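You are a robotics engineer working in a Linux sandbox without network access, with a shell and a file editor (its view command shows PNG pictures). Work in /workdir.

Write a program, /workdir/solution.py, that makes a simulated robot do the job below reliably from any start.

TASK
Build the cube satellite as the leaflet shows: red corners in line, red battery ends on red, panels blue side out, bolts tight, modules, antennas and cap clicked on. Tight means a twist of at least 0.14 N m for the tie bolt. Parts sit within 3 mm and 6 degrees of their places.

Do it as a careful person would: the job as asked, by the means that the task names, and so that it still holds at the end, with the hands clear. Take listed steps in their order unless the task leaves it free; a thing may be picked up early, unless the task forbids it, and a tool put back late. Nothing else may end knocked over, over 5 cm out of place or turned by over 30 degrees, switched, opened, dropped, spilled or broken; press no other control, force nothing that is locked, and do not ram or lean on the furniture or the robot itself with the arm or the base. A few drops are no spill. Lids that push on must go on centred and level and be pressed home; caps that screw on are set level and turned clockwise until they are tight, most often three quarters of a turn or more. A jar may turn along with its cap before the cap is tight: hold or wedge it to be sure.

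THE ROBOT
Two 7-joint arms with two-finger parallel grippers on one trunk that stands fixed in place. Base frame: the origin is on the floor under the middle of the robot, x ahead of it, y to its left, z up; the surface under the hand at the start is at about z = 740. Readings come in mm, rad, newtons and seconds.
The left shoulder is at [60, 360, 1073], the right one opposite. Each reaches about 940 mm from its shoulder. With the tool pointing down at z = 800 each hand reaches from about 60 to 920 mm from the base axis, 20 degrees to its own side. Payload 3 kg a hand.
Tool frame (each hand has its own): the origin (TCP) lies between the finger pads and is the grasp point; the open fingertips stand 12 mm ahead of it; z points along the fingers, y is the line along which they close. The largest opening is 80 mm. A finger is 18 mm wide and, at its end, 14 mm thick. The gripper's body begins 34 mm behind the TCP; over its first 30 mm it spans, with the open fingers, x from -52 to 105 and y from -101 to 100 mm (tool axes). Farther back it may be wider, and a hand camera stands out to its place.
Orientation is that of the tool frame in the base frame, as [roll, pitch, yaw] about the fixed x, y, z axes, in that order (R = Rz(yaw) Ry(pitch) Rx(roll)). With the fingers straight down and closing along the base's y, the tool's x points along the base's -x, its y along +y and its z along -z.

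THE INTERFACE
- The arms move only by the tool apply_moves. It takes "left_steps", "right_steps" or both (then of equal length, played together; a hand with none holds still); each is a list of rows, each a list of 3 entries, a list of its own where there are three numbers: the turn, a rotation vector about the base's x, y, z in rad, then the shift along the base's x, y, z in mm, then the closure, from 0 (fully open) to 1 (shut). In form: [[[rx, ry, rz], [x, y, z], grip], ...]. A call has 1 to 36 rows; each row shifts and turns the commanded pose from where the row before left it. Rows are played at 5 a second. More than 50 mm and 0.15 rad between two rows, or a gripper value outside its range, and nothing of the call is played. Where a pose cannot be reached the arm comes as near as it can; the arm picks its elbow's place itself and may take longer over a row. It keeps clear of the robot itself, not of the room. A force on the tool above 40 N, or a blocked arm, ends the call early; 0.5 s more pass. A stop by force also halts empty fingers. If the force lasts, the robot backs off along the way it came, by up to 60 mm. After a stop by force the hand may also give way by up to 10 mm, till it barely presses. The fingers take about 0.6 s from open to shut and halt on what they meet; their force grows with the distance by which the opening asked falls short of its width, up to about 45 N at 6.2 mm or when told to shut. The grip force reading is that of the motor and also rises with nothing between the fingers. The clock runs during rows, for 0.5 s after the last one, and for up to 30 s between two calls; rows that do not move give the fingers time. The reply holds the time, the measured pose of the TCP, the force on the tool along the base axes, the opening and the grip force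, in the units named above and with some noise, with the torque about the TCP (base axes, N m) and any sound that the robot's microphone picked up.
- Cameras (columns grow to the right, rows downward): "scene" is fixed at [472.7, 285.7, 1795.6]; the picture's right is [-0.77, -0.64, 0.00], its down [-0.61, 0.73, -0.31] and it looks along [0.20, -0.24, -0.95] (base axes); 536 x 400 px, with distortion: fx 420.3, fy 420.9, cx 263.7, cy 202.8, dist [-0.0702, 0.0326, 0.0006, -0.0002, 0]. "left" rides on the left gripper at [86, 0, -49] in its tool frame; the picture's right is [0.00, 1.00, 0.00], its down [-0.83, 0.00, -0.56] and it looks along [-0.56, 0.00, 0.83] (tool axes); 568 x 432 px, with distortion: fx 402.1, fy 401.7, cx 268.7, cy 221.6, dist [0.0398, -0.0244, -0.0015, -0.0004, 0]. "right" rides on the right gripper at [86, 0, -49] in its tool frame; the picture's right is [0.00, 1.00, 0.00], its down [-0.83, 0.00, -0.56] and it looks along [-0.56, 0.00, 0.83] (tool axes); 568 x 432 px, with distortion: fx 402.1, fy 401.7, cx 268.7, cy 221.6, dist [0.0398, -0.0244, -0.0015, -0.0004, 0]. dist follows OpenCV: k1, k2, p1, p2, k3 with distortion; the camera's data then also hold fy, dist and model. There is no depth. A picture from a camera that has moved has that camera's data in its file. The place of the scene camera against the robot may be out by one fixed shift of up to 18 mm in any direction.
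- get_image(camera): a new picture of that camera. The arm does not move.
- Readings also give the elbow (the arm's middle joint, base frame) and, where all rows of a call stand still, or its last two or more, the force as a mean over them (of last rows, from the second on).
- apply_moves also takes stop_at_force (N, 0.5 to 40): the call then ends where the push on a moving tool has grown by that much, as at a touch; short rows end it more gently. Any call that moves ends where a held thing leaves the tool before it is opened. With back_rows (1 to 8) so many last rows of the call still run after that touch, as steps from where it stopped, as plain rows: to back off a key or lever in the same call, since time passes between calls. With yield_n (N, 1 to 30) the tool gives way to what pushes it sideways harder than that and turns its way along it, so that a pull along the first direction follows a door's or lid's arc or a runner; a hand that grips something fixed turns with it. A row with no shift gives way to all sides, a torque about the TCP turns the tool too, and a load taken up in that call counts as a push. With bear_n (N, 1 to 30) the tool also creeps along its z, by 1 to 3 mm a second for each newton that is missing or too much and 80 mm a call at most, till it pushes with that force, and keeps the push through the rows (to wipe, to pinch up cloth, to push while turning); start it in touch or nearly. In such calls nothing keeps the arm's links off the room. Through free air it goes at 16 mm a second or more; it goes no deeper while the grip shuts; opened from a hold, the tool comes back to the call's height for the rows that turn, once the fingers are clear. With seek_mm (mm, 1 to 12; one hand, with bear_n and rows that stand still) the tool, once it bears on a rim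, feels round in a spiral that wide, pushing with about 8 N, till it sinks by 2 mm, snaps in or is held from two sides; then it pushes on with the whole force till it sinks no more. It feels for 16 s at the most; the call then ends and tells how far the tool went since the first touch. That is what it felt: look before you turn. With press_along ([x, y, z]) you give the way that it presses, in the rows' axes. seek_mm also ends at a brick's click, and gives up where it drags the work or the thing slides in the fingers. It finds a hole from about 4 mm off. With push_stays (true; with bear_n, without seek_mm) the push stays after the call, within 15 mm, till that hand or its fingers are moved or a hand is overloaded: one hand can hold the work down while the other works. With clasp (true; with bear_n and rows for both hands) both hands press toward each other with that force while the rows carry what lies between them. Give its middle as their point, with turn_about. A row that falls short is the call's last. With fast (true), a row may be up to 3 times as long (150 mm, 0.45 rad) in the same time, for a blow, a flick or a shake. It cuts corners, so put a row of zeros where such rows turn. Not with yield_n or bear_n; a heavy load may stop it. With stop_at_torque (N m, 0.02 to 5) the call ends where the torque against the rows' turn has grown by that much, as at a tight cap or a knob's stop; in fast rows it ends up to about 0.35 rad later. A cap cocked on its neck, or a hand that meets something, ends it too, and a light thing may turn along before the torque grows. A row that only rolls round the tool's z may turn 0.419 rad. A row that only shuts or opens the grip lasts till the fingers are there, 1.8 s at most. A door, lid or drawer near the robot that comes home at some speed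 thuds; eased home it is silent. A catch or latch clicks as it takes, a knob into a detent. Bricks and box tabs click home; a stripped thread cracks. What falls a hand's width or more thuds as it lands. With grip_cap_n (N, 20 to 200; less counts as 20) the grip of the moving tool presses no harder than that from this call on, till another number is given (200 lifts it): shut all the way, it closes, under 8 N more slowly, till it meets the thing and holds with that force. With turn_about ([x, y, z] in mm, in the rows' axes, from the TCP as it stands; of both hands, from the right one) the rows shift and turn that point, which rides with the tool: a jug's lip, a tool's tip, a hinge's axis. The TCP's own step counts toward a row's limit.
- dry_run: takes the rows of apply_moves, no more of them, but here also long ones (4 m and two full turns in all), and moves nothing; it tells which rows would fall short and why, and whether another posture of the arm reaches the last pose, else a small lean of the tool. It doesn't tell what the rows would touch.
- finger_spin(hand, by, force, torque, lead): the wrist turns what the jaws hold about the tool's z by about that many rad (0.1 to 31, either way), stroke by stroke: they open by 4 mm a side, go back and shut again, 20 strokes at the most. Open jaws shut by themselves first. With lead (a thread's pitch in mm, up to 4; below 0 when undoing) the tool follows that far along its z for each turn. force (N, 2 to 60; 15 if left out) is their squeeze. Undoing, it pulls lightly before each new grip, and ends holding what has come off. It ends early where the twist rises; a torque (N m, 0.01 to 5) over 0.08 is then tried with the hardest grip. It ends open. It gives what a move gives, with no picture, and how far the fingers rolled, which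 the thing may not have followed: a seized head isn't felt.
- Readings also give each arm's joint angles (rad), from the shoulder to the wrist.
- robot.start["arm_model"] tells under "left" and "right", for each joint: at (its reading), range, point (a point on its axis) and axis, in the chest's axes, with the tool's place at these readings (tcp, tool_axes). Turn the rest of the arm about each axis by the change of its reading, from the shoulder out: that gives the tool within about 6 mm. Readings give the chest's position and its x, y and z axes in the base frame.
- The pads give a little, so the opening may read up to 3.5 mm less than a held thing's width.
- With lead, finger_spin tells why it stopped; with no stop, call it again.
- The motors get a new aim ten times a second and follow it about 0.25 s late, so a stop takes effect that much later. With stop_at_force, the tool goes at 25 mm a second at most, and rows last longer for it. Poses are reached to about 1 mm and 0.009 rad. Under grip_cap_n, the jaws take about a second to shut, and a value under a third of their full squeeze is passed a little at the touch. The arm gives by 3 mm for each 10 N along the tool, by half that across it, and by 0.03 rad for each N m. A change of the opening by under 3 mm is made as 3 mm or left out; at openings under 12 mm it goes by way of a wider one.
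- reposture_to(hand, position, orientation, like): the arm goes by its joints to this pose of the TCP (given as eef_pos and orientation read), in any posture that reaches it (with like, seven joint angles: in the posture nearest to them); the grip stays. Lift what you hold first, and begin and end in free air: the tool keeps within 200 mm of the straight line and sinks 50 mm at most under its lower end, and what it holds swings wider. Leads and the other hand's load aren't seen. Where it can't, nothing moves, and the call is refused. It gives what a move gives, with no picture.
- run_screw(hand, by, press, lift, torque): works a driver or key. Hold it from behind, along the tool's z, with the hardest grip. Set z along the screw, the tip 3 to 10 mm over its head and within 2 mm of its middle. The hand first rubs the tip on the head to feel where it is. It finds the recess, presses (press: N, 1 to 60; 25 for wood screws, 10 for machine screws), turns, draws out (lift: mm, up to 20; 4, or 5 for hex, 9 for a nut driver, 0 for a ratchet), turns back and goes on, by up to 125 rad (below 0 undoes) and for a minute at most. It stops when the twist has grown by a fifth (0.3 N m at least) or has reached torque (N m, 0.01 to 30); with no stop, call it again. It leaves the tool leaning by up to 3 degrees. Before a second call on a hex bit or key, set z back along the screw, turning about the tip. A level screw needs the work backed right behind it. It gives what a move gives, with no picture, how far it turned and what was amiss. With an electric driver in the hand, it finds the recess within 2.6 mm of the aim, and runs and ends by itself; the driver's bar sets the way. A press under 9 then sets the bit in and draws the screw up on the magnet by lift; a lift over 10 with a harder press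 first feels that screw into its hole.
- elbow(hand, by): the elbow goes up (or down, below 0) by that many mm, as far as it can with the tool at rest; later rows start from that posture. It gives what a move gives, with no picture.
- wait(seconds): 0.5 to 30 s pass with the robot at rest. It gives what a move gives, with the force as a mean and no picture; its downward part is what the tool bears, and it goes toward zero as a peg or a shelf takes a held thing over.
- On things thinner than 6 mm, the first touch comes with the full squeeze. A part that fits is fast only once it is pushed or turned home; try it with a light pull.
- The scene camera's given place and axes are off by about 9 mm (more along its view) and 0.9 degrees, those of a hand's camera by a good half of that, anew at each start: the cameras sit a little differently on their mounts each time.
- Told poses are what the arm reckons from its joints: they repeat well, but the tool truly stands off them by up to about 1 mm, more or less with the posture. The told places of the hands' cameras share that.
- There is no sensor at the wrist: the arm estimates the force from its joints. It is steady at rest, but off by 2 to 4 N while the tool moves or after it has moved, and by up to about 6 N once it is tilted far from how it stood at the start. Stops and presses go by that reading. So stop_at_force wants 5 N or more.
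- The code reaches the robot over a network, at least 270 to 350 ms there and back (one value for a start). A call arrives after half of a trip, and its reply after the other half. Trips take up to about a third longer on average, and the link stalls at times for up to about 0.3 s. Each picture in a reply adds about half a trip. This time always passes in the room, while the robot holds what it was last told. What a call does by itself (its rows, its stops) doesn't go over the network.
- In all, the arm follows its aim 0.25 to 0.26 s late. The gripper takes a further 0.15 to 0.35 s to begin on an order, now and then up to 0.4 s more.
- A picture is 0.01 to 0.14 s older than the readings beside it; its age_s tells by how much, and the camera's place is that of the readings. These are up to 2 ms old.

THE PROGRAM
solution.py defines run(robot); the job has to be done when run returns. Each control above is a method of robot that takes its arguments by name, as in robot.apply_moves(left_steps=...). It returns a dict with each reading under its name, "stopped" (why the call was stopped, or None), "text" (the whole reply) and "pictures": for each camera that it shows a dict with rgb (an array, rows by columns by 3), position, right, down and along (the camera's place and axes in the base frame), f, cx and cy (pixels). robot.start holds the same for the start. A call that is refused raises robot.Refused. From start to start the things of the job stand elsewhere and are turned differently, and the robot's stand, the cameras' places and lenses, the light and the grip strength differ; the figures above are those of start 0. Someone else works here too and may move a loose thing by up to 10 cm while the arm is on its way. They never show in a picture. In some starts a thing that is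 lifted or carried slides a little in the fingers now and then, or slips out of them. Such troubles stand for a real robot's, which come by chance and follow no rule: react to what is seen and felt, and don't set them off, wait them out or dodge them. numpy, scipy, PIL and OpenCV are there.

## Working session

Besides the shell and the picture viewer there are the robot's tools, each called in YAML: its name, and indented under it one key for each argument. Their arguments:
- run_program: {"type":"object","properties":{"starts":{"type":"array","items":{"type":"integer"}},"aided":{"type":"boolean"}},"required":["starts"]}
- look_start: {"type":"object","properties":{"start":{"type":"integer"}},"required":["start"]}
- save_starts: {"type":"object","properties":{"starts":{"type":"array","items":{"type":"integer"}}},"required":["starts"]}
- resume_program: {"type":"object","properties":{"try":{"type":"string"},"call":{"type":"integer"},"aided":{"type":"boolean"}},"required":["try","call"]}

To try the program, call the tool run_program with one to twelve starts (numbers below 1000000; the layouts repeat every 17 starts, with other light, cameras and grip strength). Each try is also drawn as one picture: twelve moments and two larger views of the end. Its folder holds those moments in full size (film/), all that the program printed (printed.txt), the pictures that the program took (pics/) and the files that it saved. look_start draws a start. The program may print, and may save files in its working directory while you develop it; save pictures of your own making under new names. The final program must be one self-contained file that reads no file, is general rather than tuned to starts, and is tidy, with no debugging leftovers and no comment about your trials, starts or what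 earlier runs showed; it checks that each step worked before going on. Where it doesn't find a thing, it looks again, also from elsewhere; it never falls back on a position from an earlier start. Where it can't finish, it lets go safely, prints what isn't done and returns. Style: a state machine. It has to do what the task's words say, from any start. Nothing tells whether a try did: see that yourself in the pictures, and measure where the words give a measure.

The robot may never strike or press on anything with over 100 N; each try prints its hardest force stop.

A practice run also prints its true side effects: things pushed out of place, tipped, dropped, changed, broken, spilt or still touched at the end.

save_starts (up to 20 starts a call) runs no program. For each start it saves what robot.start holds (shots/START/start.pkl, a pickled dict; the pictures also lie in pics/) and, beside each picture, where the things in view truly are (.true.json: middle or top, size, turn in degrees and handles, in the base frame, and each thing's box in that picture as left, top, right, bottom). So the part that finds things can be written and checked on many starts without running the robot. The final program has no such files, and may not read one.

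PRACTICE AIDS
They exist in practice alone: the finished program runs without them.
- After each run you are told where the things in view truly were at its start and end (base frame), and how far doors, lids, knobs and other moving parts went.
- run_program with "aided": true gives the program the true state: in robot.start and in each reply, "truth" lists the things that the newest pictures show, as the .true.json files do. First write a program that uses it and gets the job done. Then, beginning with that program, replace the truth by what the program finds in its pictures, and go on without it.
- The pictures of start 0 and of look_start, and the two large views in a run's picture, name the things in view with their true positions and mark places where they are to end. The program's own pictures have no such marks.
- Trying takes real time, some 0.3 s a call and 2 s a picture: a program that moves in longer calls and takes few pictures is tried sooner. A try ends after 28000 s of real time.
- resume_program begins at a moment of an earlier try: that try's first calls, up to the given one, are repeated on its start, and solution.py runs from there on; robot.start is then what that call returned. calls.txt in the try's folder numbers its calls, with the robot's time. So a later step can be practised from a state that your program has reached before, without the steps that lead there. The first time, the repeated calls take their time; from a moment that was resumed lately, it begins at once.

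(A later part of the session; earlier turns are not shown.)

```bash
cd /workdir; cat src/h_job.py
```

```text
# ------------------------------------------------------- the state machine

MOST_TRIES = 8
TOUCH, NUDGE, PRESS = 6, 8, 27
TIGHT = 0.2
# Distance, side and lean of the views for calibration, and the point of the jig that each aims at.
JIG_VIEWS = [(240, 80, 10, (0, 0, 0)), (290, 40, -12, (0, -60, 0)), (180, 15, 4, (-10, 0, 0)),
             (250, 0, 20, (0, 50, 0)), (290, -40, -12, (-40, 0, 0)), (240, -80, 10, (0, 0, 0)),
             (190, -30, -12, (-20, -20, 0)), (220, 55, -12, (0, 0, 0))]
# Shifts along and across the camera's view that are tried while a part does not go in.
FEELERS = [(0, 0), (0, 0), (0.8, 0), (-0.8, 0), (0, 0.8), (0, -0.8), (1.6, 0), (-1.6, 0), (0, 1.6), (0, -1.6)]


class Job:
    """Each state is a method that returns the next state."""

    def __init__(self, robot):
        self.world = World()
        self.hands = Hands(robot, self.world)
        self.todo = list(self.world.places)
        self.part = self.move = self.held = self.gripped = self.mishap = None
        self.tries = self.presses = self.feeler = 0
        self.barred = set()

    @property
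    def arm(self):
        return self.hands.arm

    @property
    def grip_key(self):
        return self.move.arm.side, self.move.grip.hand.tobytes()

    @property
    def loose_bolts(self):
        return [part for part in self.world.parts if part.name == 'bolt' and part.place and not part.fast]

    def run(self):
        state = self.find_jig
        while state:
            state = self.step(state)

    def step(self, state):
        try:
            return state()
        except Mishap as mishap:
            self.mishap = mishap
            self.tries += 1
            return self.recover if self.tries < MOST_TRIES else self.give_up

    # Finding the things

    def jig_in(self, picture):
        jig = self.world.jig
        fits = search([picture], jig.shape, [at(z=22)], [], UNCALIBRATED, TABLE + np.array([-9, 0, 9]))
        return fits[0].pose if fits and is_sure(fits[0], jig.shape) else None

    def find_jig(self):
        for picture in itertools.chain(map(Arm.look, self.hands.arms), self.hands.sweep()):
            where = self.jig_in(picture)
            if where is not None:
                self.world.jig.seen_at(at(*where[:2, 3], TABLE + 22, yaw_of(where)))
                return self.calibrate
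        raise Mishap('the jig is not in sight')

    def jig_views(self, arm):
        """Pictures of the jig from many sides, each with the jig's pose before the camera."""
        jig, views = self.world.jig, []
        for distance, side, lean, offset in JIG_VIEWS:
            picture = self.hands.view(arm, placed(jig.pose, offset), distance, side + 5 * self.tries, lean)
            where = self.jig_in(picture) if picture else None
            if where is not None:
                views.append((picture, inv(picture.camera) @ refine([picture], jig.shape, where, [], LOOSE).pose))
            if len(views) == 6:
                break
        return views

    def calibrate(self):
        """Finds how each camera sits on its hand, from views of the jig and of the finger pads."""
        jig, pads = self.world.jig, self.world.pads
        for arm in self.hands.arms:
            views = self.jig_views(arm)
            if len(views) < 3:
                raise Mishap('the jig shows in too few views')
            sightings = [(jig.shape, seen, picture.hand) for picture, seen in views]
            mount, where = calibrate(sightings, jig.pose)
            # Only the fingers stand still from picture to picture.
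            still = dict(views[0][0].raw, rgb=np.median([picture.raw['rgb'] for picture, _ in views], axis=0))
            fit = track([Picture(still, pose(), mount, arm.gain)], pads, pose(), [], PADS)
            if fit.edges > 0.5:
                mount, where = calibrate(sightings + [(pads, inv(mount) @ fit.pose, None)], jig.pose)
            if np.median([apart(picture.hand @ mount @ seen, where)[0] for picture, seen in views]) > 2.5:
                raise Mishap('the views of the jig do not agree')
            if arm is self.hands.arms[0]:
                jig.seen_at(at(*where[:2, 3], TABLE + 22, yaw_of(where)))
            arm.mount = mount
            arm.correct_by(jig.pose[:3, 3] - where[:3, 3])
        self.world.calibrated = True
        return self.survey

    def whole_in(self, picture, shape, rest):
        """The pose of a shape that stands on the table in full view, or None."""
        for fit in search([picture], shape, [rest], self.world.scene()):
            inside = picture.sample(picture.valid, picture.project(placed(fit.pose, shape.skin))[0]).mean()
            if is_sure(fit, shape) and inside > 0.9 and self.world.is_vacant(shape, fit.pose):
                return fit.pose
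        return None

    def survey(self):
        world = self.world
        missing = [thing for thing in world.holders + world.parts if thing.pose is None and not world.holder_of(thing)]
        for picture in self.hands.sweep():
            for thing in list(missing):
                if thing in world.holders:
                    where = self.whole_in(picture, thing.full, thing.rest)
                    if where is not None:
                        thing.seen_at(where @ inv(thing.rest))
                        self.fill(thing, picture)
                else:
                    where = self.whole_in(picture, thing.shape, thing.kind.rests[0])
                    if where is not None:
                        thing.seen_at(where)
            missing = [thing for thing in missing if thing.pose is None]
            if not missing:
                break
        if any(holder.pose is None for holder in world.holders):
            raise Mishap('not in sight: ' + ', '.join(thing.name for thing in missing))
        world.surveyed, self.tries = True, 0
        return self.choose

    def fill(self, holder, picture):
        """Finds which way round each part stands in its holder."""
        parts = [part for part in self.world.parts if part.kind is holder.holds]
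        for part, slot in zip(parts, holder.slots):
            part.seen_at(slot[0].pose)
        for part, slot in zip(parts, holder.slots):
            fits = [refine([picture], part.shape, place.pose, self.world.scene(part), LEANING) for place in slot]
            if merit(fits[1]) > merit(fits[0]) + 0.25:
                part.seen_at(slot[1].pose)

    def likely_spots(self, part):
        """Yields where a lost part was last, then wherever something like it shows."""
        if part.last_seen is not None:
            yield part.last_seen
        for picture in self.hands.sweep():
            fits = search([picture], part.shape, part.kind.rests, self.world.scene(), LOOSE)
            for fit in fits[:2]:
                if merit(fit) > 0.85 * part.shape.sure and self.world.is_vacant(part.shape, fit.pose):
                    yield placed(fit.pose, part.shape.centre)

    def locate(self):
        """Looks for the part on the table, and then on top of the other things."""
        part, shape = self.part, self.part.shape
        part.pose = None
        scene = self.world.scene()
        for spot in self.likely_spots(part):
            pictures = list(self.hands.views_of(spot, 240))
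            for freedom, levels in ((STANDING, (TABLE,)), (LOOSE, TABLE + np.arange(4, 125, 11))):
                for fit in search(pictures, shape, part.kind.rests, scene, freedom, levels)[:4]:
                    freer = track(pictures, shape, fit.pose, scene, LOOSE)
                    fit = freer if merit(freer) > merit(fit) + 0.08 else fit
                    if is_sure(fit, shape) and self.world.is_vacant(shape, fit.pose):
                        part.seen_at(fit.pose)
                        return self.choose
        self.tries += 3
        raise Mishap(f'the {part.name} is not in sight')

    def follow_host(self, host, picture, scene):
        """Corrects the pose of a host by this picture, and with it all that is built."""
        fit = track([picture], host.shape, host.pose, scene, FIXED)
        if confirms(fit, host.shape, host.pose):
            change = fit.pose @ inv(host.pose)
            built = [self.world.jig] + [part for part in self.world.parts if part.place]
            for thing in built if host in built else [host]:
                thing.seen_at(change @ thing.pose)

    # Taking a part to its place

    def choose(self):
        """Decides what to do next for the first open step of the leaflet."""
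        if not self.todo:
            return self.finish
        if self.tries >= MOST_TRIES:
            return self.give_up
        if self.loose_bolts and self.todo[0].kind.name != 'bolt':
            return self.tighten
        kind = self.todo[0].kind
        parts = [part for part in self.world.parts if part.kind is kind and not part.place]
        for self.part in parts:
            if self.part.pose is None:
                return self.locate
            for place in self.todo:
                height = place.height_of(self.part) if place.kind is kind else None
                if height is not None:
                    self.move = NO_MOVE._replace(place=place)
                    if self.is_home(height):
                        return self.accept
                    if self.presses < 3:
                        return self.press
        plans = [(Planner(self.world, self.hands.arms, part).plan(self.todo[0], self.barred), part) for part in parts]
        self.move, self.part = min(plans, key=lambda plan: plan[0].cost)
        return self.make_room if self.move is NO_MOVE else self.approach

    def make_room(self):
        """Moves a loose part away that keeps the hand from the part."""
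        world, arms, part = self.world, self.hands.arms, self.part
        for other in world.parts:
            is_near = other.pose is not None and norm(other.last_seen - part.last_seen) < 90 + other.shape.radius
            if (is_near and other is not part and not other.place and not world.holder_of(other)
                    and Planner(world, arms, part, other).plan(self.todo[0], self.barred) is not NO_MOVE):
                move = Planner(world, arms, other).out_of_the_way()
                if move is not NO_MOVE:
                    self.part, self.move = other, move
                    return self.approach
        part.pose = None
        raise Mishap(f'no grip takes the {part.name} to its place')

    def is_home(self, height):
        place = self.move.place
        if place.kind.clicks:
            return height < 2.5 and self.part.fast or height < 1.2 and self.presses >= 2
        return height < (4 if place.mouth > 50 else 1.8)

    def approach(self):
        """Looks at the part from just above it."""
        part, move = self.part, self.move
        put = move.place.above(move.place.release) @ move.spin @ inv(part.pose) @ move.hand
        self.hands.take_turn(move.arm)
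        if self.grip_key not in self.barred and not move.arm.reaches(move.hand, put):
            self.barred.add(self.grip_key)
            return self.choose
        self.hands.travel(move.arm, shifted(move.hand, UP * HOVER), move.grip.opening)
        freedom = LEANING if self.world.holder_of(part) else CLOSE_UP
        fit = track([move.arm.look()], part.shape, part.pose, self.world.scene(part), freedom)
        if not confirms(fit, part.shape, part.pose):
            part.pose = None
            raise Mishap(f'the {part.name} is not where it was')
        hand = part.kind.unspun(fit.pose, part.pose) @ inv(part.pose) @ move.hand
        miss, angle = apart(hand, move.hand)
        part.seen_at(part.kind.unspun(fit.pose, part.pose))
        if miss > 8 or angle > 8 or move.arm.slack(hand) < 2:
            self.tries += 0.5
            return self.choose
        self.move = move._replace(hand=hand)
        return self.pick

    def pick(self):
        arm, part, hand, grip = self.arm, self.part, self.move.hand, self.move.grip
        arm.move(shifted(hand, UP * (HOVER - 8)), step=10)
        touched = arm.move(hand, step=5, force=TOUCH + 1)
        if arm.pose[2, 3] > hand[2, 3] + 3:
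            self.barred.add(self.grip_key)
            raise Mishap(f'the fingers met something above the {part.name}')
        if touched:
            arm.rise(1.5)
        arm.jaws(0)
        if arm.stopped or abs(arm.gap + 1 - grip.width) > 3.5:
            arm.jaws(grip.opening)
            part.pose = None
            raise Mishap(f'the fingers missed the {part.name}')
        # The jaws centre the part between them.
        self.held = self.gripped = shifted(inv(hand) @ part.pose, placed(inv(arm.pose), hand[:3, 3]) * (1, 0, 1))
        part.pose, part.fast = None, False
        self.presses = self.feeler = 0
        arm.rise(self.world.ground().hand_lift(arm.aim, 0, 0, 0).clip(0) + 8, step=8)
        return self.carry

    def hand_at(self, height):
        """The hand's pose that has the held part that high above its seat."""
        return self.move.place.above(height) @ self.move.spin @ inv(self.held)

    def carry(self):
        self.hands.travel(self.arm, self.hand_at(self.move.place.mouth + 9), 0, (self.part.shape, self.held))
        if self.arm.gap < self.move.grip.width - 6:
            raise Slip(f'the {self.part.name} is no longer between the fingers')
        return self.align

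    def align(self):
        """Measures the part in the fingers and its host in one picture."""
        arm, shape, place = self.arm, self.part.shape, self.move.place
        picture, scene = arm.look(), self.world.scene()
        expected, closing = picture.hand @ self.gripped, picture.hand[:3, 1]
        frame = pose(picture.hand[:3, 3], np.transpose([np.cross(closing, UP), closing, UP]))
        frame[:3, :3] = Rotation.from_matrix(frame[:3, :3]).as_matrix()
        fit = track([picture], shape, expected, scene, GRIPPED, frame)
        slid = max((track([picture], shape, shifted(expected, UP * slide), scene, SLID, frame)
                    for slide in (0, -6)), key=merit)
        if slid.edges > max(fit.edges + 0.2, 0.6) and merit(slid) > merit(fit):
            self.held = self.gripped = inv(picture.hand) @ self.part.kind.unspun(slid.pose, expected)
        elif confirms(fit, shape, expected):
            self.held = inv(picture.hand) @ self.part.kind.unspun(fit.pose, expected)
        if place.host:
            self.follow_host(place.host, picture, self.world.scene(place.host) + [(shape, picture.hand @ self.held)])
        miss, angle = apart(self.hand_at(place.mouth + 9), arm.pose)
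        if miss < 5 and angle < 3:
            return self.lower
        planner = Planner(self.world, self.hands.arms, self.part)
        move = planner.with_part_held(arm, self.held, self.move.grip.width, [place])
        if move is NO_MOVE:
            return self.set_aside
        self.move = self.move._replace(spin=move.spin)
        return self.carry

    def lower(self):
        """Brings the part down into its place, and tells by the height whether it went in."""
        arm, place = self.arm, self.move.place
        across = unit(np.cross(UP, arm.pose[:3, 3] - placed(arm.pose, arm.mount[:3, 3])))
        along, aside = FEELERS[self.feeler]
        shift = along * np.cross(across, UP) + aside * across
        end = place.release or -2.5
        arm.heard_click()
        arm.move(shifted(self.hand_at(place.mouth + 3), shift), step=4)
        touched = arm.move(shifted(self.hand_at(max(place.mouth - 7, end)), shift), step=1.5, force=TOUCH)
        if not touched and end < place.mouth - 7:
            arm.move(shifted(self.hand_at(end), shift), step=2 if end < 0 else 4, force=TOUCH + 1)
        if place.mouth and arm.pose[2, 3] - self.hand_at(0)[2, 3] > place.inside:
            arm.move(shifted(arm.aim, UP * (self.hand_at(place.mouth + 9)[2, 3] - arm.aim[2, 3])), step=5)
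            self.feeler += 1
            return self.align if self.feeler < len(FEELERS) else self.set_aside
        if place in self.todo and place.kind.clicks and not place.release:
            arm.move(shifted(self.hand_at(-10), shift), step=1.5, force=PRESS)
        return self.release

    def release(self):
        arm, grip, ground = self.arm, self.move.grip, self.world.ground()
        openings = [gap for gap in (grip.opening, grip.width + 6, grip.width + 3.5)
                    if ground.lift(fingers(round(gap, 1)), arm.pose, 0.3) < 0]
        arm.jaws(openings[0] if openings else grip.width + 1.5)
        self.part.last_seen = placed(arm.pose @ self.held, self.part.shape.centre)
        self.held = None
        arm.move(shifted(arm.aim, UP * 15), step=5)
        arm.rise(HOVER - 15)
        self.part.fast = arm.heard_click()
        return self.check

    def check(self):
        """Looks where the part has come to rest, from more sides if need be."""
        part, place, scene = self.part, self.move.place, self.world.scene(self.part)
        seat = place.pose @ self.move.spin if part.pose is None else min(
            place.pose @ part.kind.spins, key=lambda where: apart(where, part.pose)[1])
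        pictures = []
        for picture in itertools.chain([self.arm.look()], self.hands.views_of(placed(seat, part.shape.centre), 190)):
            pictures.append(picture)
            rough = max((refine(pictures, part.shape, shifted(seat, UP * height), scene, FIXED, reaches=(4, 2))
                         for height in np.arange(0, place.mouth + 3, 2.5)), key=merit)
            fit = track(pictures, part.shape, rough.pose, scene, SETTLED)
            fit = fit if merit(fit) > merit(rough) + 0.05 else rough
            if confirms(fit, part.shape, seat):
                part.seen_at(fit.pose)
                self.tries += 0.5
                return self.choose
        return self.locate

    def press(self):
        """Pushes a part that has entered its place home with the shut fingers."""
        part, place = self.part, self.move.place
        highest = part.shape.skin[:, 2].max() if abs(part.pose[2, 2]) > 0.7 else part.shape.skin[:, 0].max()
        top = pose(part.pose[:3, 3] + highest * (part.pose[:3, 2] if abs(part.pose[2, 2]) > 0.7 else UP))
        arm, hand = Planner(self.world, self.hands.arms, part).working_pose(top @ PUSHES, 0)
        self.hands.travel(arm, shifted(hand, UP * 20), 0)
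        arm.move(shifted(hand, UP * 5), step=6)
        arm.heard_click()
        force = PRESS + 5 * self.presses if part.kind.clicks else NUDGE
        self.presses += 1
        arm.move(shifted(hand, -UP * (place.height_of(part) + 0.45 * force)), step=2, force=force)
        arm.move(shifted(hand, UP * HOVER), step=15)
        part.fast |= arm.heard_click()
        arm.jaws(50)
        return self.check

    def accept(self):
        part, place = self.part, self.move.place
        if not part.kind.is_round:
            part.seen_at(at(*part.pose[:2, 3], place.pose[2, 3], yaw_of(part.pose)))
        part.place, part.fast = place, False
        self.todo.remove(place)
        self.tries = self.presses = 0
        self.barred.clear()
        return self.choose

    def tighten(self):
        """Turns a bolt until its twist rises, and looks whether its head is down."""
        bolt = self.part = self.loose_bolts[0]
        top = bolt.place.host
        arm, hand = Planner(self.world, self.hands.arms, bolt).working_pose(pose(bolt.pose[:3, 3]) @ TURNING, 30)
        self.hands.travel(arm, shifted(hand, UP * HOVER), 30)
        picture = arm.look()
        self.follow_host(top, picture, self.world.scene(top))
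        hand = shifted(hand, np.append(bolt.place.pose[:2, 3] - hand[:2, 3] - 9 * hand[:2, 2], 0))
        arm.move(shifted(hand, UP * 18), step=15)
        arm.move(hand, step=4, force=TOUCH + 1)
        if arm.pose[2, 3] > hand[2, 3] + 3:
            raise Mishap('the fingers met something above the bolt')
        tight = any(arm.spin(25, TIGHT) for _ in range(2))
        arm.jaws(32)
        arm.rise(HOVER)
        picture, scene = arm.look(), self.world.scene(bolt)
        fit = max((refine([picture], bolt.shape, shifted(bolt.place.pose, UP * height), scene, FIXED)
                   for height in (-5, -2.5, 0)), key=merit)
        bolt.seen_at(fit.pose)
        if not tight or fit.pose[2, 3] > bolt.place.pose[2, 3] - 2.5:
            raise Mishap('a bolt is not tight')
        bolt.fast, self.tries = True, 0
        return self.choose

    # When something goes wrong, and the end

    def set_aside(self):
        """Puts the held part back into its holder or on the table, to take it anew."""
        planner = Planner(self.world, self.hands.arms, self.part)
        stops = planner.holder_stops() or [stop for rest in self.part.kind.rests for stop in planner.table_stops(rest)]
        stops = [stop for stop in stops if stop is not self.move.place]
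        move = planner.with_part_held(self.arm, self.held, self.move.grip.width, stops)
        self.tries += 1
        if move is NO_MOVE or self.tries > MOST_TRIES + 2:
            return self.give_up
        self.move, self.feeler = self.move._replace(place=move.place, spin=move.spin), 0
        return self.carry

    def recover(self):
        """Gets the hand clear after a mishap and takes the job up again."""
        arm = self.arm
        if not self.world.surveyed:
            arm.rise(20)
            if self.world.jig.pose is None:
                return self.find_jig
            return self.survey if self.world.calibrated else self.calibrate
        if self.held is not None and not isinstance(self.mishap, Slip):
            arm.rise(15, step=5)
            return self.carry if self.tries < MOST_TRIES - 3 else self.set_aside
        if self.held is not None:
            self.part.last_seen = np.append(placed(arm.pose @ self.held, self.part.shape.centre)[:2], TABLE + 20)
            self.held = None
        elif arm.opening == 0 and self.move.grip:
            arm.jaws(self.move.grip.opening)
        arm.rise(max(self.world.ground().hand_lift(arm.aim, arm.opening, 10, 10), 25), step=10)
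        return self.choose

    def give_up(self):
        """Lets go low over the table and says what is left."""
        arm = self.arm
        try:
            if self.held is not None and not isinstance(self.mishap, Slip):
                spot = self.world.free_spots(self.part)[0]
                hand = shifted(arm.aim, np.append(spot, TABLE + 125) - placed(arm.aim @ self.held, self.part.shape.centre))
                self.hands.travel(arm, hand, 0, (self.part.shape, self.held))
                arm.move(shifted(hand, -UP * 130), step=5, force=TOUCH)
                arm.jaws(min(self.move.grip.width + 20, OPEN))
            arm.rise(HOVER, step=10)
        except Mishap as mishap:
            print(f'While letting go: {mishap}')
        print(f'Stopped: {self.mishap}')
        return self.finish

    def finish(self):
        for arm in self.hands.arms:
            try:
                self.hands.park(arm)
            except Mishap as mishap:
                print(f'The {arm.side} arm did not get back: {mishap}')
        left = [place.kind.name for place in self.todo] + ['tightening a bolt'] * len(self.loose_bolts)
        print('Not done: ' + ', '.join(left) if left else 'The satellite is built.')


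def run(robot):
    Job(robot).run()
```

```bash
cd /workdir; cat src/e_parts.py src/f_world.py src/g_hands.py
```

```text
# ------------------------------------------------------------------- parts

# hand is the tool's pose in the part's frame. A rough grip only serves to move a part on the table.
Grip = namedtuple('Grip', 'hand width opening cost rough', defaults=[False])
HALF_TURN = (0, 180)
ANY_TURN = range(0, 360, 15)
# The shut fingers with their lowest edge on a point, and the fingers around a bolt's head.
PUSHES = np.array([tool(yaw=yaw, lean=lean) @ at(-8.75 * np.sign(-lean), 0, -12)
                   for yaw in ANY_TURN for lean in (0, -8, 8, -14, 14, -20, 20)])
TURNING = np.array([tool(z=114, yaw=yaw, lean=lean) for yaw in ANY_TURN for lean in (0, -2.5, -5)])


def grips(frame, leans, width, opening, cost=0.0, back=None):
    """Grips that close along the frame's y and lean about it, the camera on either side.

    The fingertips end level with the frame or, given back, the pads are that far behind its origin.
    A raised camera is preferred: it sees best where a part stands over its place.
    """
    result = []
    for yaw, lean in itertools.product(HALF_TURN, leans):
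        hand, angle = tool(yaw=yaw, lean=lean), np.radians(lean)
        hand = hand @ at(z=-3.5 - (back or 0))
        if back is None:
            hand = shifted(hand, UP * (8.5 * np.cos(angle) + 8.75 * abs(np.sin(angle))))
        result.append(Grip(frame @ hand, width, opening, cost + (0.4 - lean / 40) * (lean < 0)))
    return result


class Kind:
    """A kind of part: how it is gripped, which turns leave it the same and how it can lie on the table.

    ways_up are pairs of pitch and roll, the usual one first.
    """

    def __init__(self, name, shape, all_grips, turns=(0,), ways_up=((0, 0),), clicks=False):
        self.name, self.shape, self.grips, self.clicks = name, shape, all_grips, clicks
        self.spins = np.array([at(yaw=yaw) for yaw in turns])
        self.is_round = len(turns) > 2
        self.rests = [self.lying(at(pitch=pitch, roll=roll)) for pitch, roll in ways_up]

    def lying(self, where, level=0.0):
        return shifted(where, UP * (level - self.shape.lowest(where)))

    def levelled(self, where):
        """The same pose; a round part on its side is rolled until its x is level."""
        if not self.is_round or abs(where[2, 2]) > 0.7:
            return where
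        x = unit(np.cross(UP, where[:3, 2]))
        return pose(where[:3, 3], np.transpose([x, np.cross(where[:3, 2], x), where[:3, 2]]))

    def unspun(self, where, before):
        """A newly fitted pose; a round part keeps the turn about its axis that it had before."""
        if not self.is_round:
            return where
        return pose(where[:3, 3], turn(np.cross(before[:3, 2], where[:3, 2])) @ before[:3, :3])

    def apart(self, a, b):
        """The shift of the middle from pose b to a and the angle between them, but for the part's symmetry."""
        shift = placed(a, self.shape.centre) - placed(b, self.shape.centre)
        if self.is_round:
            return shift, tilt_of(inv(a) @ b)
        return shift, min(apart(a, b @ spin)[1] for spin in self.spins)


def kinds(shapes):
    slight, any_way = (0, -10, 10, -20, 20), [*range(-180, 180, 10), -25, 25, -35, 35]
    steep = (0, -6, 6, -12, 12, -18, 18, -24, 24, -30, 30, -36, 36, -42, 42)
    sink = grips(at(12, 0, 9.5, 90), slight, 20, 32) + grips(at(13, 0, 12), steep, 36, 40, 1.2)
    block = grips(at(z=10), any_way, 30, 44, back=6) + grips(at(z=10, yaw=90), any_way, 16, 30, 1.5, back=6.5)
    block += [grip._replace(rough=True) for yaw in (-28, -14, 14, 28)
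              for grip in grips(at(z=10, yaw=yaw), (0, 15, 30, -15), 32, 46, 1, back=6)]
    lying = at(roll=-90) @ at(z=-5.5)
    sides = ((0, 0), (90, 0), (0, 90), (0, 180))
    return {kind.name: kind for kind in (
        Kind('yellow deck', shapes.yellow, grips(at(0, 0, 6.5, 90), slight + (-30, 30), 11.8, 28)),
        Kind('green deck', shapes.green, sink),
        Kind('blue deck', shapes.blue, sink),
        Kind('top plate', shapes.top, [grip for yaw in range(0, 180, 15)
                                       for grip in grips(at(0, 0, 7.2, yaw), steep, 23.6, 40)]),
        Kind('orange module', shapes.orange, block, HALF_TURN, sides, clicks=True),
        Kind('purple module', shapes.purple, block, HALF_TURN, sides, clicks=True),
        Kind('cell', shapes.cell, grips(lying @ at(yaw=90), slight, 18, 30) + grips(lying, (0,), 64, 74, 0.5),
             ANY_TURN, ((0, 90),)),
        Kind('panel', shapes.panel, grips(at(z=71), steep, 70.4, 77, back=0) + grips(at(0, 0, 60, 90), steep, 2, 14, 0.5)),
        Kind('bolt', shapes.bolt, grips(at(z=98.5), steep[:9], 19.4, 30)
             + grips(at(z=105.5), (-40, 40), 19.4, 34, 2, back=6), ANY_TURN, ((0, 0), (0, 86))),
        Kind('cap', shapes.cap, grips(at(z=8), any_way, 29, 44, back=5.5), ANY_TURN,
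             ((0, 0), (0, 180), (0, 90)), clicks=True),
        Kind('antenna', shapes.antenna, grips(at(z=37), steep[:11], 4, 22)
             + grips(at(z=11), (-44, 44), 13.4, 28, 2, back=8), ANY_TURN, ((0, 0), (0, 90)), clicks=True))}


class Thing:
    """A part, a holder or the jig. Its pose is None while it is held or not found."""

    def __init__(self, name, shape, kind=None):
        self.name, self.shape, self.kind = name, shape, kind
        self.pose = self.last_seen = self.place = None
        self.fast = False

    def seen_at(self, where):
        self.pose = self.kind.levelled(where) if self.kind else where
        self.last_seen = placed(where, self.shape.centre)


class Place:
    """Where a part can go: seat is its pose in the host's frame, or in the base frame.

    The part begins to enter at mouth, is surely in at inside and is let go at release, all heights above the seat.
    """

    def __init__(self, kind, host, seat, mouth, release=0.0, aside=0.0):
        self.kind, self.host, self.seat = kind, host, seat
        self.mouth, self.release, self.aside = mouth, release, aside
        self.inside = max((mouth + release) / 2, mouth - 20)

    @property
    def pose(self):
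        return self.host.pose @ self.seat if self.host else self.seat

    def above(self, height):
        """The part's pose on its way in."""
        return shifted(self.pose, UP * height + self.aside * self.pose[:3, 0])

    def height_of(self, part):
        """How high a part stands above the seat, or None if it has not entered."""
        shift, angle = self.kind.apart(part.pose, self.pose)
        entered = norm(shift[:2]) < 2.5 + 0.05 * shift[2] and angle < 6 and shift[2] < self.mouth - 1
        return shift[2] if entered else None


class Holder(Thing):
    """A fixture that holds the parts of one kind at the start."""

    def __init__(self, name, shape, kind, slots, mouth, release, area):
        super().__init__(name, shape)
        self.holds, self.full = kind, filled(shape, kind.shape, slots, area)
        self.rest = pose(axes=slots[0][:3, :3])
        self.slots = [[Place(kind, self, pose(slot[:3, 3]) @ at(yaw=yaw) @ self.rest, mouth, release)
                       for yaw in HALF_TURN] for slot in slots]


def leaflet(jig, parts):
    """The places of the parts, in the order of the leaflet."""
    yellow, green, blue, top, orange, purple, cell, panel, bolt, cap, antenna = (parts[name] for name in (
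        'yellow deck', 'green deck', 'blue deck', 'top plate', 'orange module', 'purple module',
        'cell', 'panel', 'bolt', 'cap', 'antenna'))
    storey, socket = at(z=STOREY), at(-26, 0, 3.5)
    return [
        Place(yellow.kind, jig, at(), 5),
        *(Place(cell.kind, yellow, at(29.5 * side, 0, 12, roll=90), 14, 9.5, 1.5 * side) for side in (1, -1)),
        Place(green.kind, yellow, storey, 4.5),
        Place(orange.kind, green, socket, 5.5, 2),
        Place(blue.kind, green, storey, 4.5),
        Place(purple.kind, blue, socket, 5.5, 2),
        *(Place(panel.kind, blue, at(yaw=yaw) @ at(-SLOT, 0, -2 * STOREY), 3 * STOREY, 36)
          for yaw in (-90, 180, 90, 0)),
        Place(top.kind, blue, storey, 4.5),
        *(Place(bolt.kind, top, at(HOLE * a, HOLE * b, -89), 95, 20) for a, b in CORNERS),
        Place(cap.kind, top, at(z=8), 13.5),
        *(Place(antenna.kind, top, at(x, 0, 6), 8) for x in (PEG, -PEG))]


# ------------------------------------------------------- world and planning

HOVER = 45.0
# hand is the tool's pose at the pick, spin the part's turn at its place.
Move = namedtuple('Move', 'cost arm grip hand spin place')
NO_MOVE = Move(np.inf, None, None, None, None, None)


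class Ground:
    """The highest points of the things, for keeping the hand above them."""

    def __init__(self, scene, floor=TABLE):
        points = np.vstack([np.zeros((0, 3))] + [placed(where, shape.skin) for shape, where in scene])
        points = points[np.argsort(-points[:, 2])]
        self.points = points[np.unique(np.round(points[:, :2]) @ (1, 1e4), return_index=True)[1]]
        self.floor = floor

    def lift(self, body, where, margin):
        """How far a body has to rise to be above everything."""
        bottom, middle = body.lowest(where) - margin, placed(where, body.centre)
        near = self.points[self.points[:, 2] > bottom]
        near = near[norm(near[:, :2] - middle[:2], axis=1) < body.radius + 2 * margin]
        hits = body.first_hit(placed(inv(where), near), where[2, :3], margin)
        return max(self.floor - bottom, -hits.min(initial=np.inf))

    def hand_lift(self, hand, opening, finger_margin, palm_margin):
        return max(self.lift(fingers(round(opening, 1)), hand, finger_margin), self.lift(PALM, hand, palm_margin))

    def crowding(self, hand, opening):
        """The cost of coming down to a pose of the hand; endless where it would touch."""
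        if self.hand_lift(hand, opening, 0.2, 5) > 0:
            return np.inf
        return 1.5 * (self.lift(PALM, hand, 12) > 0) + 0.5 * (self.lift(fingers(round(opening + 6, 1)), hand, 0.2) > 0)

    def route(self, arm, goal, load):
        """Poses that lead to a goal just high enough; load is a shape with its pose in the hand, or None."""
        way = [arm.aim] + arm.between(arm.aim, goal, 30)
        heights = np.array([hand[2, 3] for hand in way])
        lifts = [max(self.hand_lift(hand, arm.opening, 12, 15),
                     self.lift(load[0], hand @ load[1], 12) if load else -np.inf) for hand in way]
        clear = np.maximum(heights, maximum_filter1d(heights + lifts, 3))
        clear = np.minimum(np.maximum.accumulate(clear), np.maximum.accumulate(clear[::-1])[::-1])
        way = [shifted(hand, UP * lift) for hand, lift in zip(way, clear - heights)]
        return way + [way[-1], goal] if clear[-1] > heights[-1] + 1 else way


class World:
    """All things and what is known of their poses."""

    def __init__(self):
        shapes = Catalogue()
        kind = kinds(shapes)
        self.jig, self.pads = Thing('jig', shapes.jig), shapes.pads
        self.holders = [
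            Holder('cradle', shapes.cradle, kind['cell'], CELL_SLOTS, 5, 0, 950),
            Holder('bolt block', shapes.bolt_block, kind['bolt'], BOLT_SLOTS, 40, 10, 400),
            Holder('antenna stand', shapes.antenna_stand, kind['antenna'], ANTENNA_SLOTS, 9, 0, 250),
            Holder('panel rack', shapes.panel_rack, kind['panel'], PANEL_SLOTS, 12, 0, 4000)]
        counts = {holder.holds.name: len(holder.slots) for holder in self.holders}
        self.parts = [Thing(name, kind[name].shape, kind[name]) for name in kind for _ in range(counts.get(name, 1))]
        self.things = [self.jig] + self.holders + self.parts
        self.places = leaflet(self.jig, {part.name: part for part in self.parts})
        self.calibrated = self.surveyed = False

    def holder_of(self, part):
        return next((holder for holder in self.holders if holder.holds is part.kind), None)

    def scene(self, *without):
        return [(thing.shape, thing.pose) for thing in self.things if thing.pose is not None and thing not in without]

    def ground(self, *without):
        """Until all things are found, the hand stays above the tallest there could be."""
        return Ground(self.scene(*without), TABLE if self.surveyed else TABLE + 125)

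    def is_vacant(self, shape, where, *without):
        """Whether a shape at this pose would be clear of the insides of the known things."""
        points = placed(where, 0.9 * shape.skin[::5] + 0.1 * shape.centre)
        for other, other_where in self.scene(*without):
            local = placed(inv(other_where), points)
            if norm(local.mean(0) - other.centre) < other.radius + shape.radius:
                twin = other is shape and norm(local.mean(0) - shape.skin.mean(0)) < 12
                if twin or (other.colour_at(local) != '').mean() > 0.2:
                    return False
        return True

    def leaflet_risk(self, hands):
        """The cost of hand poses that reach to where the leaflet may lean, behind the jig."""
        corners = (hands @ np.transpose([(112, 0, -42, 1), (0, 101, -34, 1), (0, -101, -34, 1)]))
        beyond = corners[..., 0, :] - self.jig.pose[0, 3] - 135 - 0.55 * (corners[..., 2, :] - TABLE)
        return np.clip(beyond.max(-1) / 20, 0, 1)

    def free_spots(self, part):
        """A few spots on the table amid the known things with room for a part and a hand."""
        known = np.float32([thing.last_seen[:2] for thing in self.things if thing.last_seen is not None])
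        hull, points = cv2.convexHull(known), self.ground().points[::4]
        grid = itertools.product(*(np.arange(low, high, 20) for low, high in zip(known.min(0), known.max(0))))
        grid = np.array([spot for spot in grid if cv2.pointPolygonTest(hull, tuple(map(float, spot)), False) > 0])
        needed = np.maximum(part.shape.radius, 75 * (points[:, 2] > TABLE + 36))
        room = np.array([(norm(points[:, :2] - spot, axis=1) - needed).min() for spot in grid])
        score = np.minimum(room, 45) - 0.12 * norm(grid - self.jig.pose[:2, 3], axis=1) - 0.1 * grid[:, 0]
        spots = []
        for index in np.argsort(-score):
            if room[index] > 5 and all(norm(grid[index] - spot) > 110 for spot in spots):
                spots.append(grid[index])
        return spots[:3]


class Planner:
    """Chooses arm and grip for a part, and a stop on the way where no grip serves for both ends."""

    def __init__(self, world, arms, part, *ignored):
        self.world, self.arms, self.part, self.kind = world, arms, part, part.kind
        self.ground = world.ground(part, *ignored)
        self.all_hands = self.kind.spins @ np.array([grip.hand for grip in self.kind.grips])[:, None]
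        self.crowdings = {}
        self.barred = set()

    def strain(self, arm, hands, rise):
        return arm.strain(hands, rise) + self.world.leaflet_risk(hands)

    def cheapest(self, hands, strains, opening):
        """The least cost among some poses of the hand, and the index of that pose."""
        best = np.inf, None
        for index in np.argsort(strains):
            if strains[index] >= best[0]:
                break
            key = hands[index].tobytes(), opening
            if key not in self.crowdings:
                self.crowdings[key] = self.ground.crowding(hands[index], opening)
            if strains[index] + self.crowdings[key] < best[0]:
                best = strains[index] + self.crowdings[key], index
        return best

    def direct(self, start, place):
        """The best move from a pose of the part to a place."""
        picks, puts = start @ self.all_hands, place.above(place.release) @ self.all_hands
        options = []
        for arm in self.arms:
            here, there = self.strain(arm, picks, HOVER), self.strain(arm, puts, place.mouth - place.release + 15)
            for k, grip in enumerate(self.kind.grips):
                if grip.rough and place.host:
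                    continue
                extra = grip.cost + 0.3 * arm.parked + 3 * ((arm.side, grip.hand.tobytes()) in self.barred)
                options.append((extra + here[k].min() + there[k].min(), extra, arm, k, here[k], there[k]))
        best = NO_MOVE
        for least, extra, arm, k, here, there in sorted(options, key=lambda option: option[0]):
            if least >= best.cost:
                break
            grip = self.kind.grips[k]
            pick_cost, i = self.cheapest(picks[k], here, grip.opening)
            put_cost, j = self.cheapest(puts[k], there + pick_cost, grip.width + 1.5)
            if extra + put_cost < best.cost:
                spin = self.kind.spins[j] @ inv(self.kind.spins[i])
                best = Move(extra + put_cost, arm, grip, picks[k, i], spin, place)
        return best

    def holder_stops(self):
        others = [part.pose[:3, 3] for part in self.world.parts if part is not self.part and part.pose is not None]
        holder = self.world.holder_of(self.part)
        return [place for slot in (holder.slots if holder else ()) for place in slot
                if all(norm(place.pose[:3, 3] - other) > 12 for other in others)]

    def table_stops(self, rest, tips=(0,)):
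        """Places on the table in a way of lying. A part set down tipped falls flat by itself."""
        tipped = [at(pitch=tip) for tip in tips] + [at(roll=tip) for tip in tips if tip]
        return [Place(self.kind, None, self.kind.lying(at(*spot, 0, yaw) @ tip @ rest, TABLE), 0)
                for spot in self.world.free_spots(self.part) for yaw in range(0, 360, 45) for tip in tipped]

    def by_way_of(self, start, stops, place):
        best = NO_MOVE
        for stop in stops:
            first = self.direct(start, stop)
            if first.cost + 2 < best.cost:
                total = first.cost + 2 + self.direct(stop.pose, place).cost
                best = min(best, first._replace(cost=total), key=lambda move: move.cost)
        return best

    def righting(self, start):
        """A move that lays a fallen part down nearer to its usual way up."""
        def askew(where):
            return np.degrees(np.arccos(np.clip(where[2, :3] @ self.kind.rests[0][2, :3], -1, 1)))

        rests = [rest for rest in self.kind.rests if askew(rest) < askew(start) - 30]
        stops = self.holder_stops() or [
            stop for rest in rests for stop in self.table_stops(rest, (0, -12, 12, -24, 24))]
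        moves = [self.direct(start, stop) for stop in stops if askew(start) > 20]
        return min(moves, key=lambda move: move.cost + (askew(move.place.pose) / 20 if move.place else 0),
                   default=NO_MOVE)

    def out_of_the_way(self):
        """The best move to a free spot on the table."""
        rest = self.kind.lying(pose(axes=self.part.pose[:3, :3]))
        return min((self.direct(self.part.pose, stop) for stop in self.table_stops(rest)),
                   key=lambda move: move.cost, default=NO_MOVE)

    def plan(self, place, barred):
        start, self.barred = self.part.pose, barred
        move = self.direct(start, place)
        if move is NO_MOVE:
            move = self.by_way_of(start, self.holder_stops() or self.table_stops(self.kind.rests[0]), place)
        return self.righting(start) if move.arm is None else move

    def with_part_held(self, arm, held, width, places):
        """The best place and turn for a part as it sits in the fingers."""
        best = NO_MOVE
        for place in places:
            hands = place.above(place.release) @ self.kind.spins @ inv(held)
            cost, k = self.cheapest(hands, self.strain(arm, hands, place.mouth - place.release + 15), width + 1.5)
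            if cost < best.cost:
                best = NO_MOVE._replace(cost=cost, spin=self.kind.spins[k], place=place)
        return best

    def working_pose(self, hands, opening):
        """The arm and the pose among these that suit best for working on the part."""
        options = [(*self.cheapest(hands, self.strain(arm, hands, 25) + 0.7 * arm.parked, opening), arm)
                   for arm in self.arms]
        cost, index, arm = min(options, key=lambda option: option[0])
        if index is None:
            raise Mishap(f'no hand gets at the {self.part.name}')
        return arm, hands[index]


# ------------------------------------------------------ moving and looking

class Hands:
    """Both arms. One works at a time, while the other waits at its side."""

    def __init__(self, robot, world):
        self.world = world
        self.arms = [Arm(robot, 'left'), Arm(robot, 'right')]

    def park(self, arm):
        if not arm.parked:
            arm.move(*self.world.ground().route(arm, arm.home, None))
            arm.parked = True

    def take_turn(self, arm):
        for other in self.arms:
            if other is not arm:
                self.park(other)
        self.arm = arm

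    def travel(self, arm, goal, opening, load=None):
        self.take_turn(arm)
        arm.parked, arm.opening = False, opening
        arm.move(*self.world.ground().route(arm, goal, load))

    def view(self, arm, target, distance, side, lean):
        """A picture of a point from about the wished view, or None where the arm cannot get there."""
        ground, (x, y, _) = self.world.ground(), target - arm.shoulder
        for farther, flatter in sorted(itertools.product(range(5), range(6)), key=sum):
            hand = tool(yaw=np.degrees(np.arctan2(y, x)) + side, lean=lean - 8 * flatter)
            hand = shifted(hand, target - placed(hand @ arm.mount, (0, 0, distance + 25 * farther)))
            if arm.slack(hand) > 12 and arm.strain(hand) < 4 and ground.hand_lift(hand, OPEN, 20, 20) < 0:
                self.travel(arm, hand, OPEN)
                return arm.look()
        return None

    def views_of(self, target, distance, sides=(0, 65, -65)):
        """Yields pictures of a point from several sides."""
        arm = min(self.arms, key=lambda arm: norm(target - arm.shoulder) + 100 * arm.parked)
        for side in sides:
            picture = self.view(arm, target, distance, side, 12)
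            if picture:
                yield picture

    def sweep(self):
        """Yields pictures of the whole table, each round from another side."""
        near = ((650, 130), (650, 370), (840, 370), (840, 130))
        wide = ((620, 20), (620, 260), (620, 500), (820, 520), (900, 280), (820, 20))
        for side, spots in ((0, near), (50, wide), (-50, wide)):
            for arm in sorted(self.arms, key=lambda arm: arm.parked):
                for x, y in spots:
                    picture = self.view(arm, np.array([x, arm.sign * y, TABLE]), 310, -side * arm.sign, 10)
                    if picture:
                        yield picture
```

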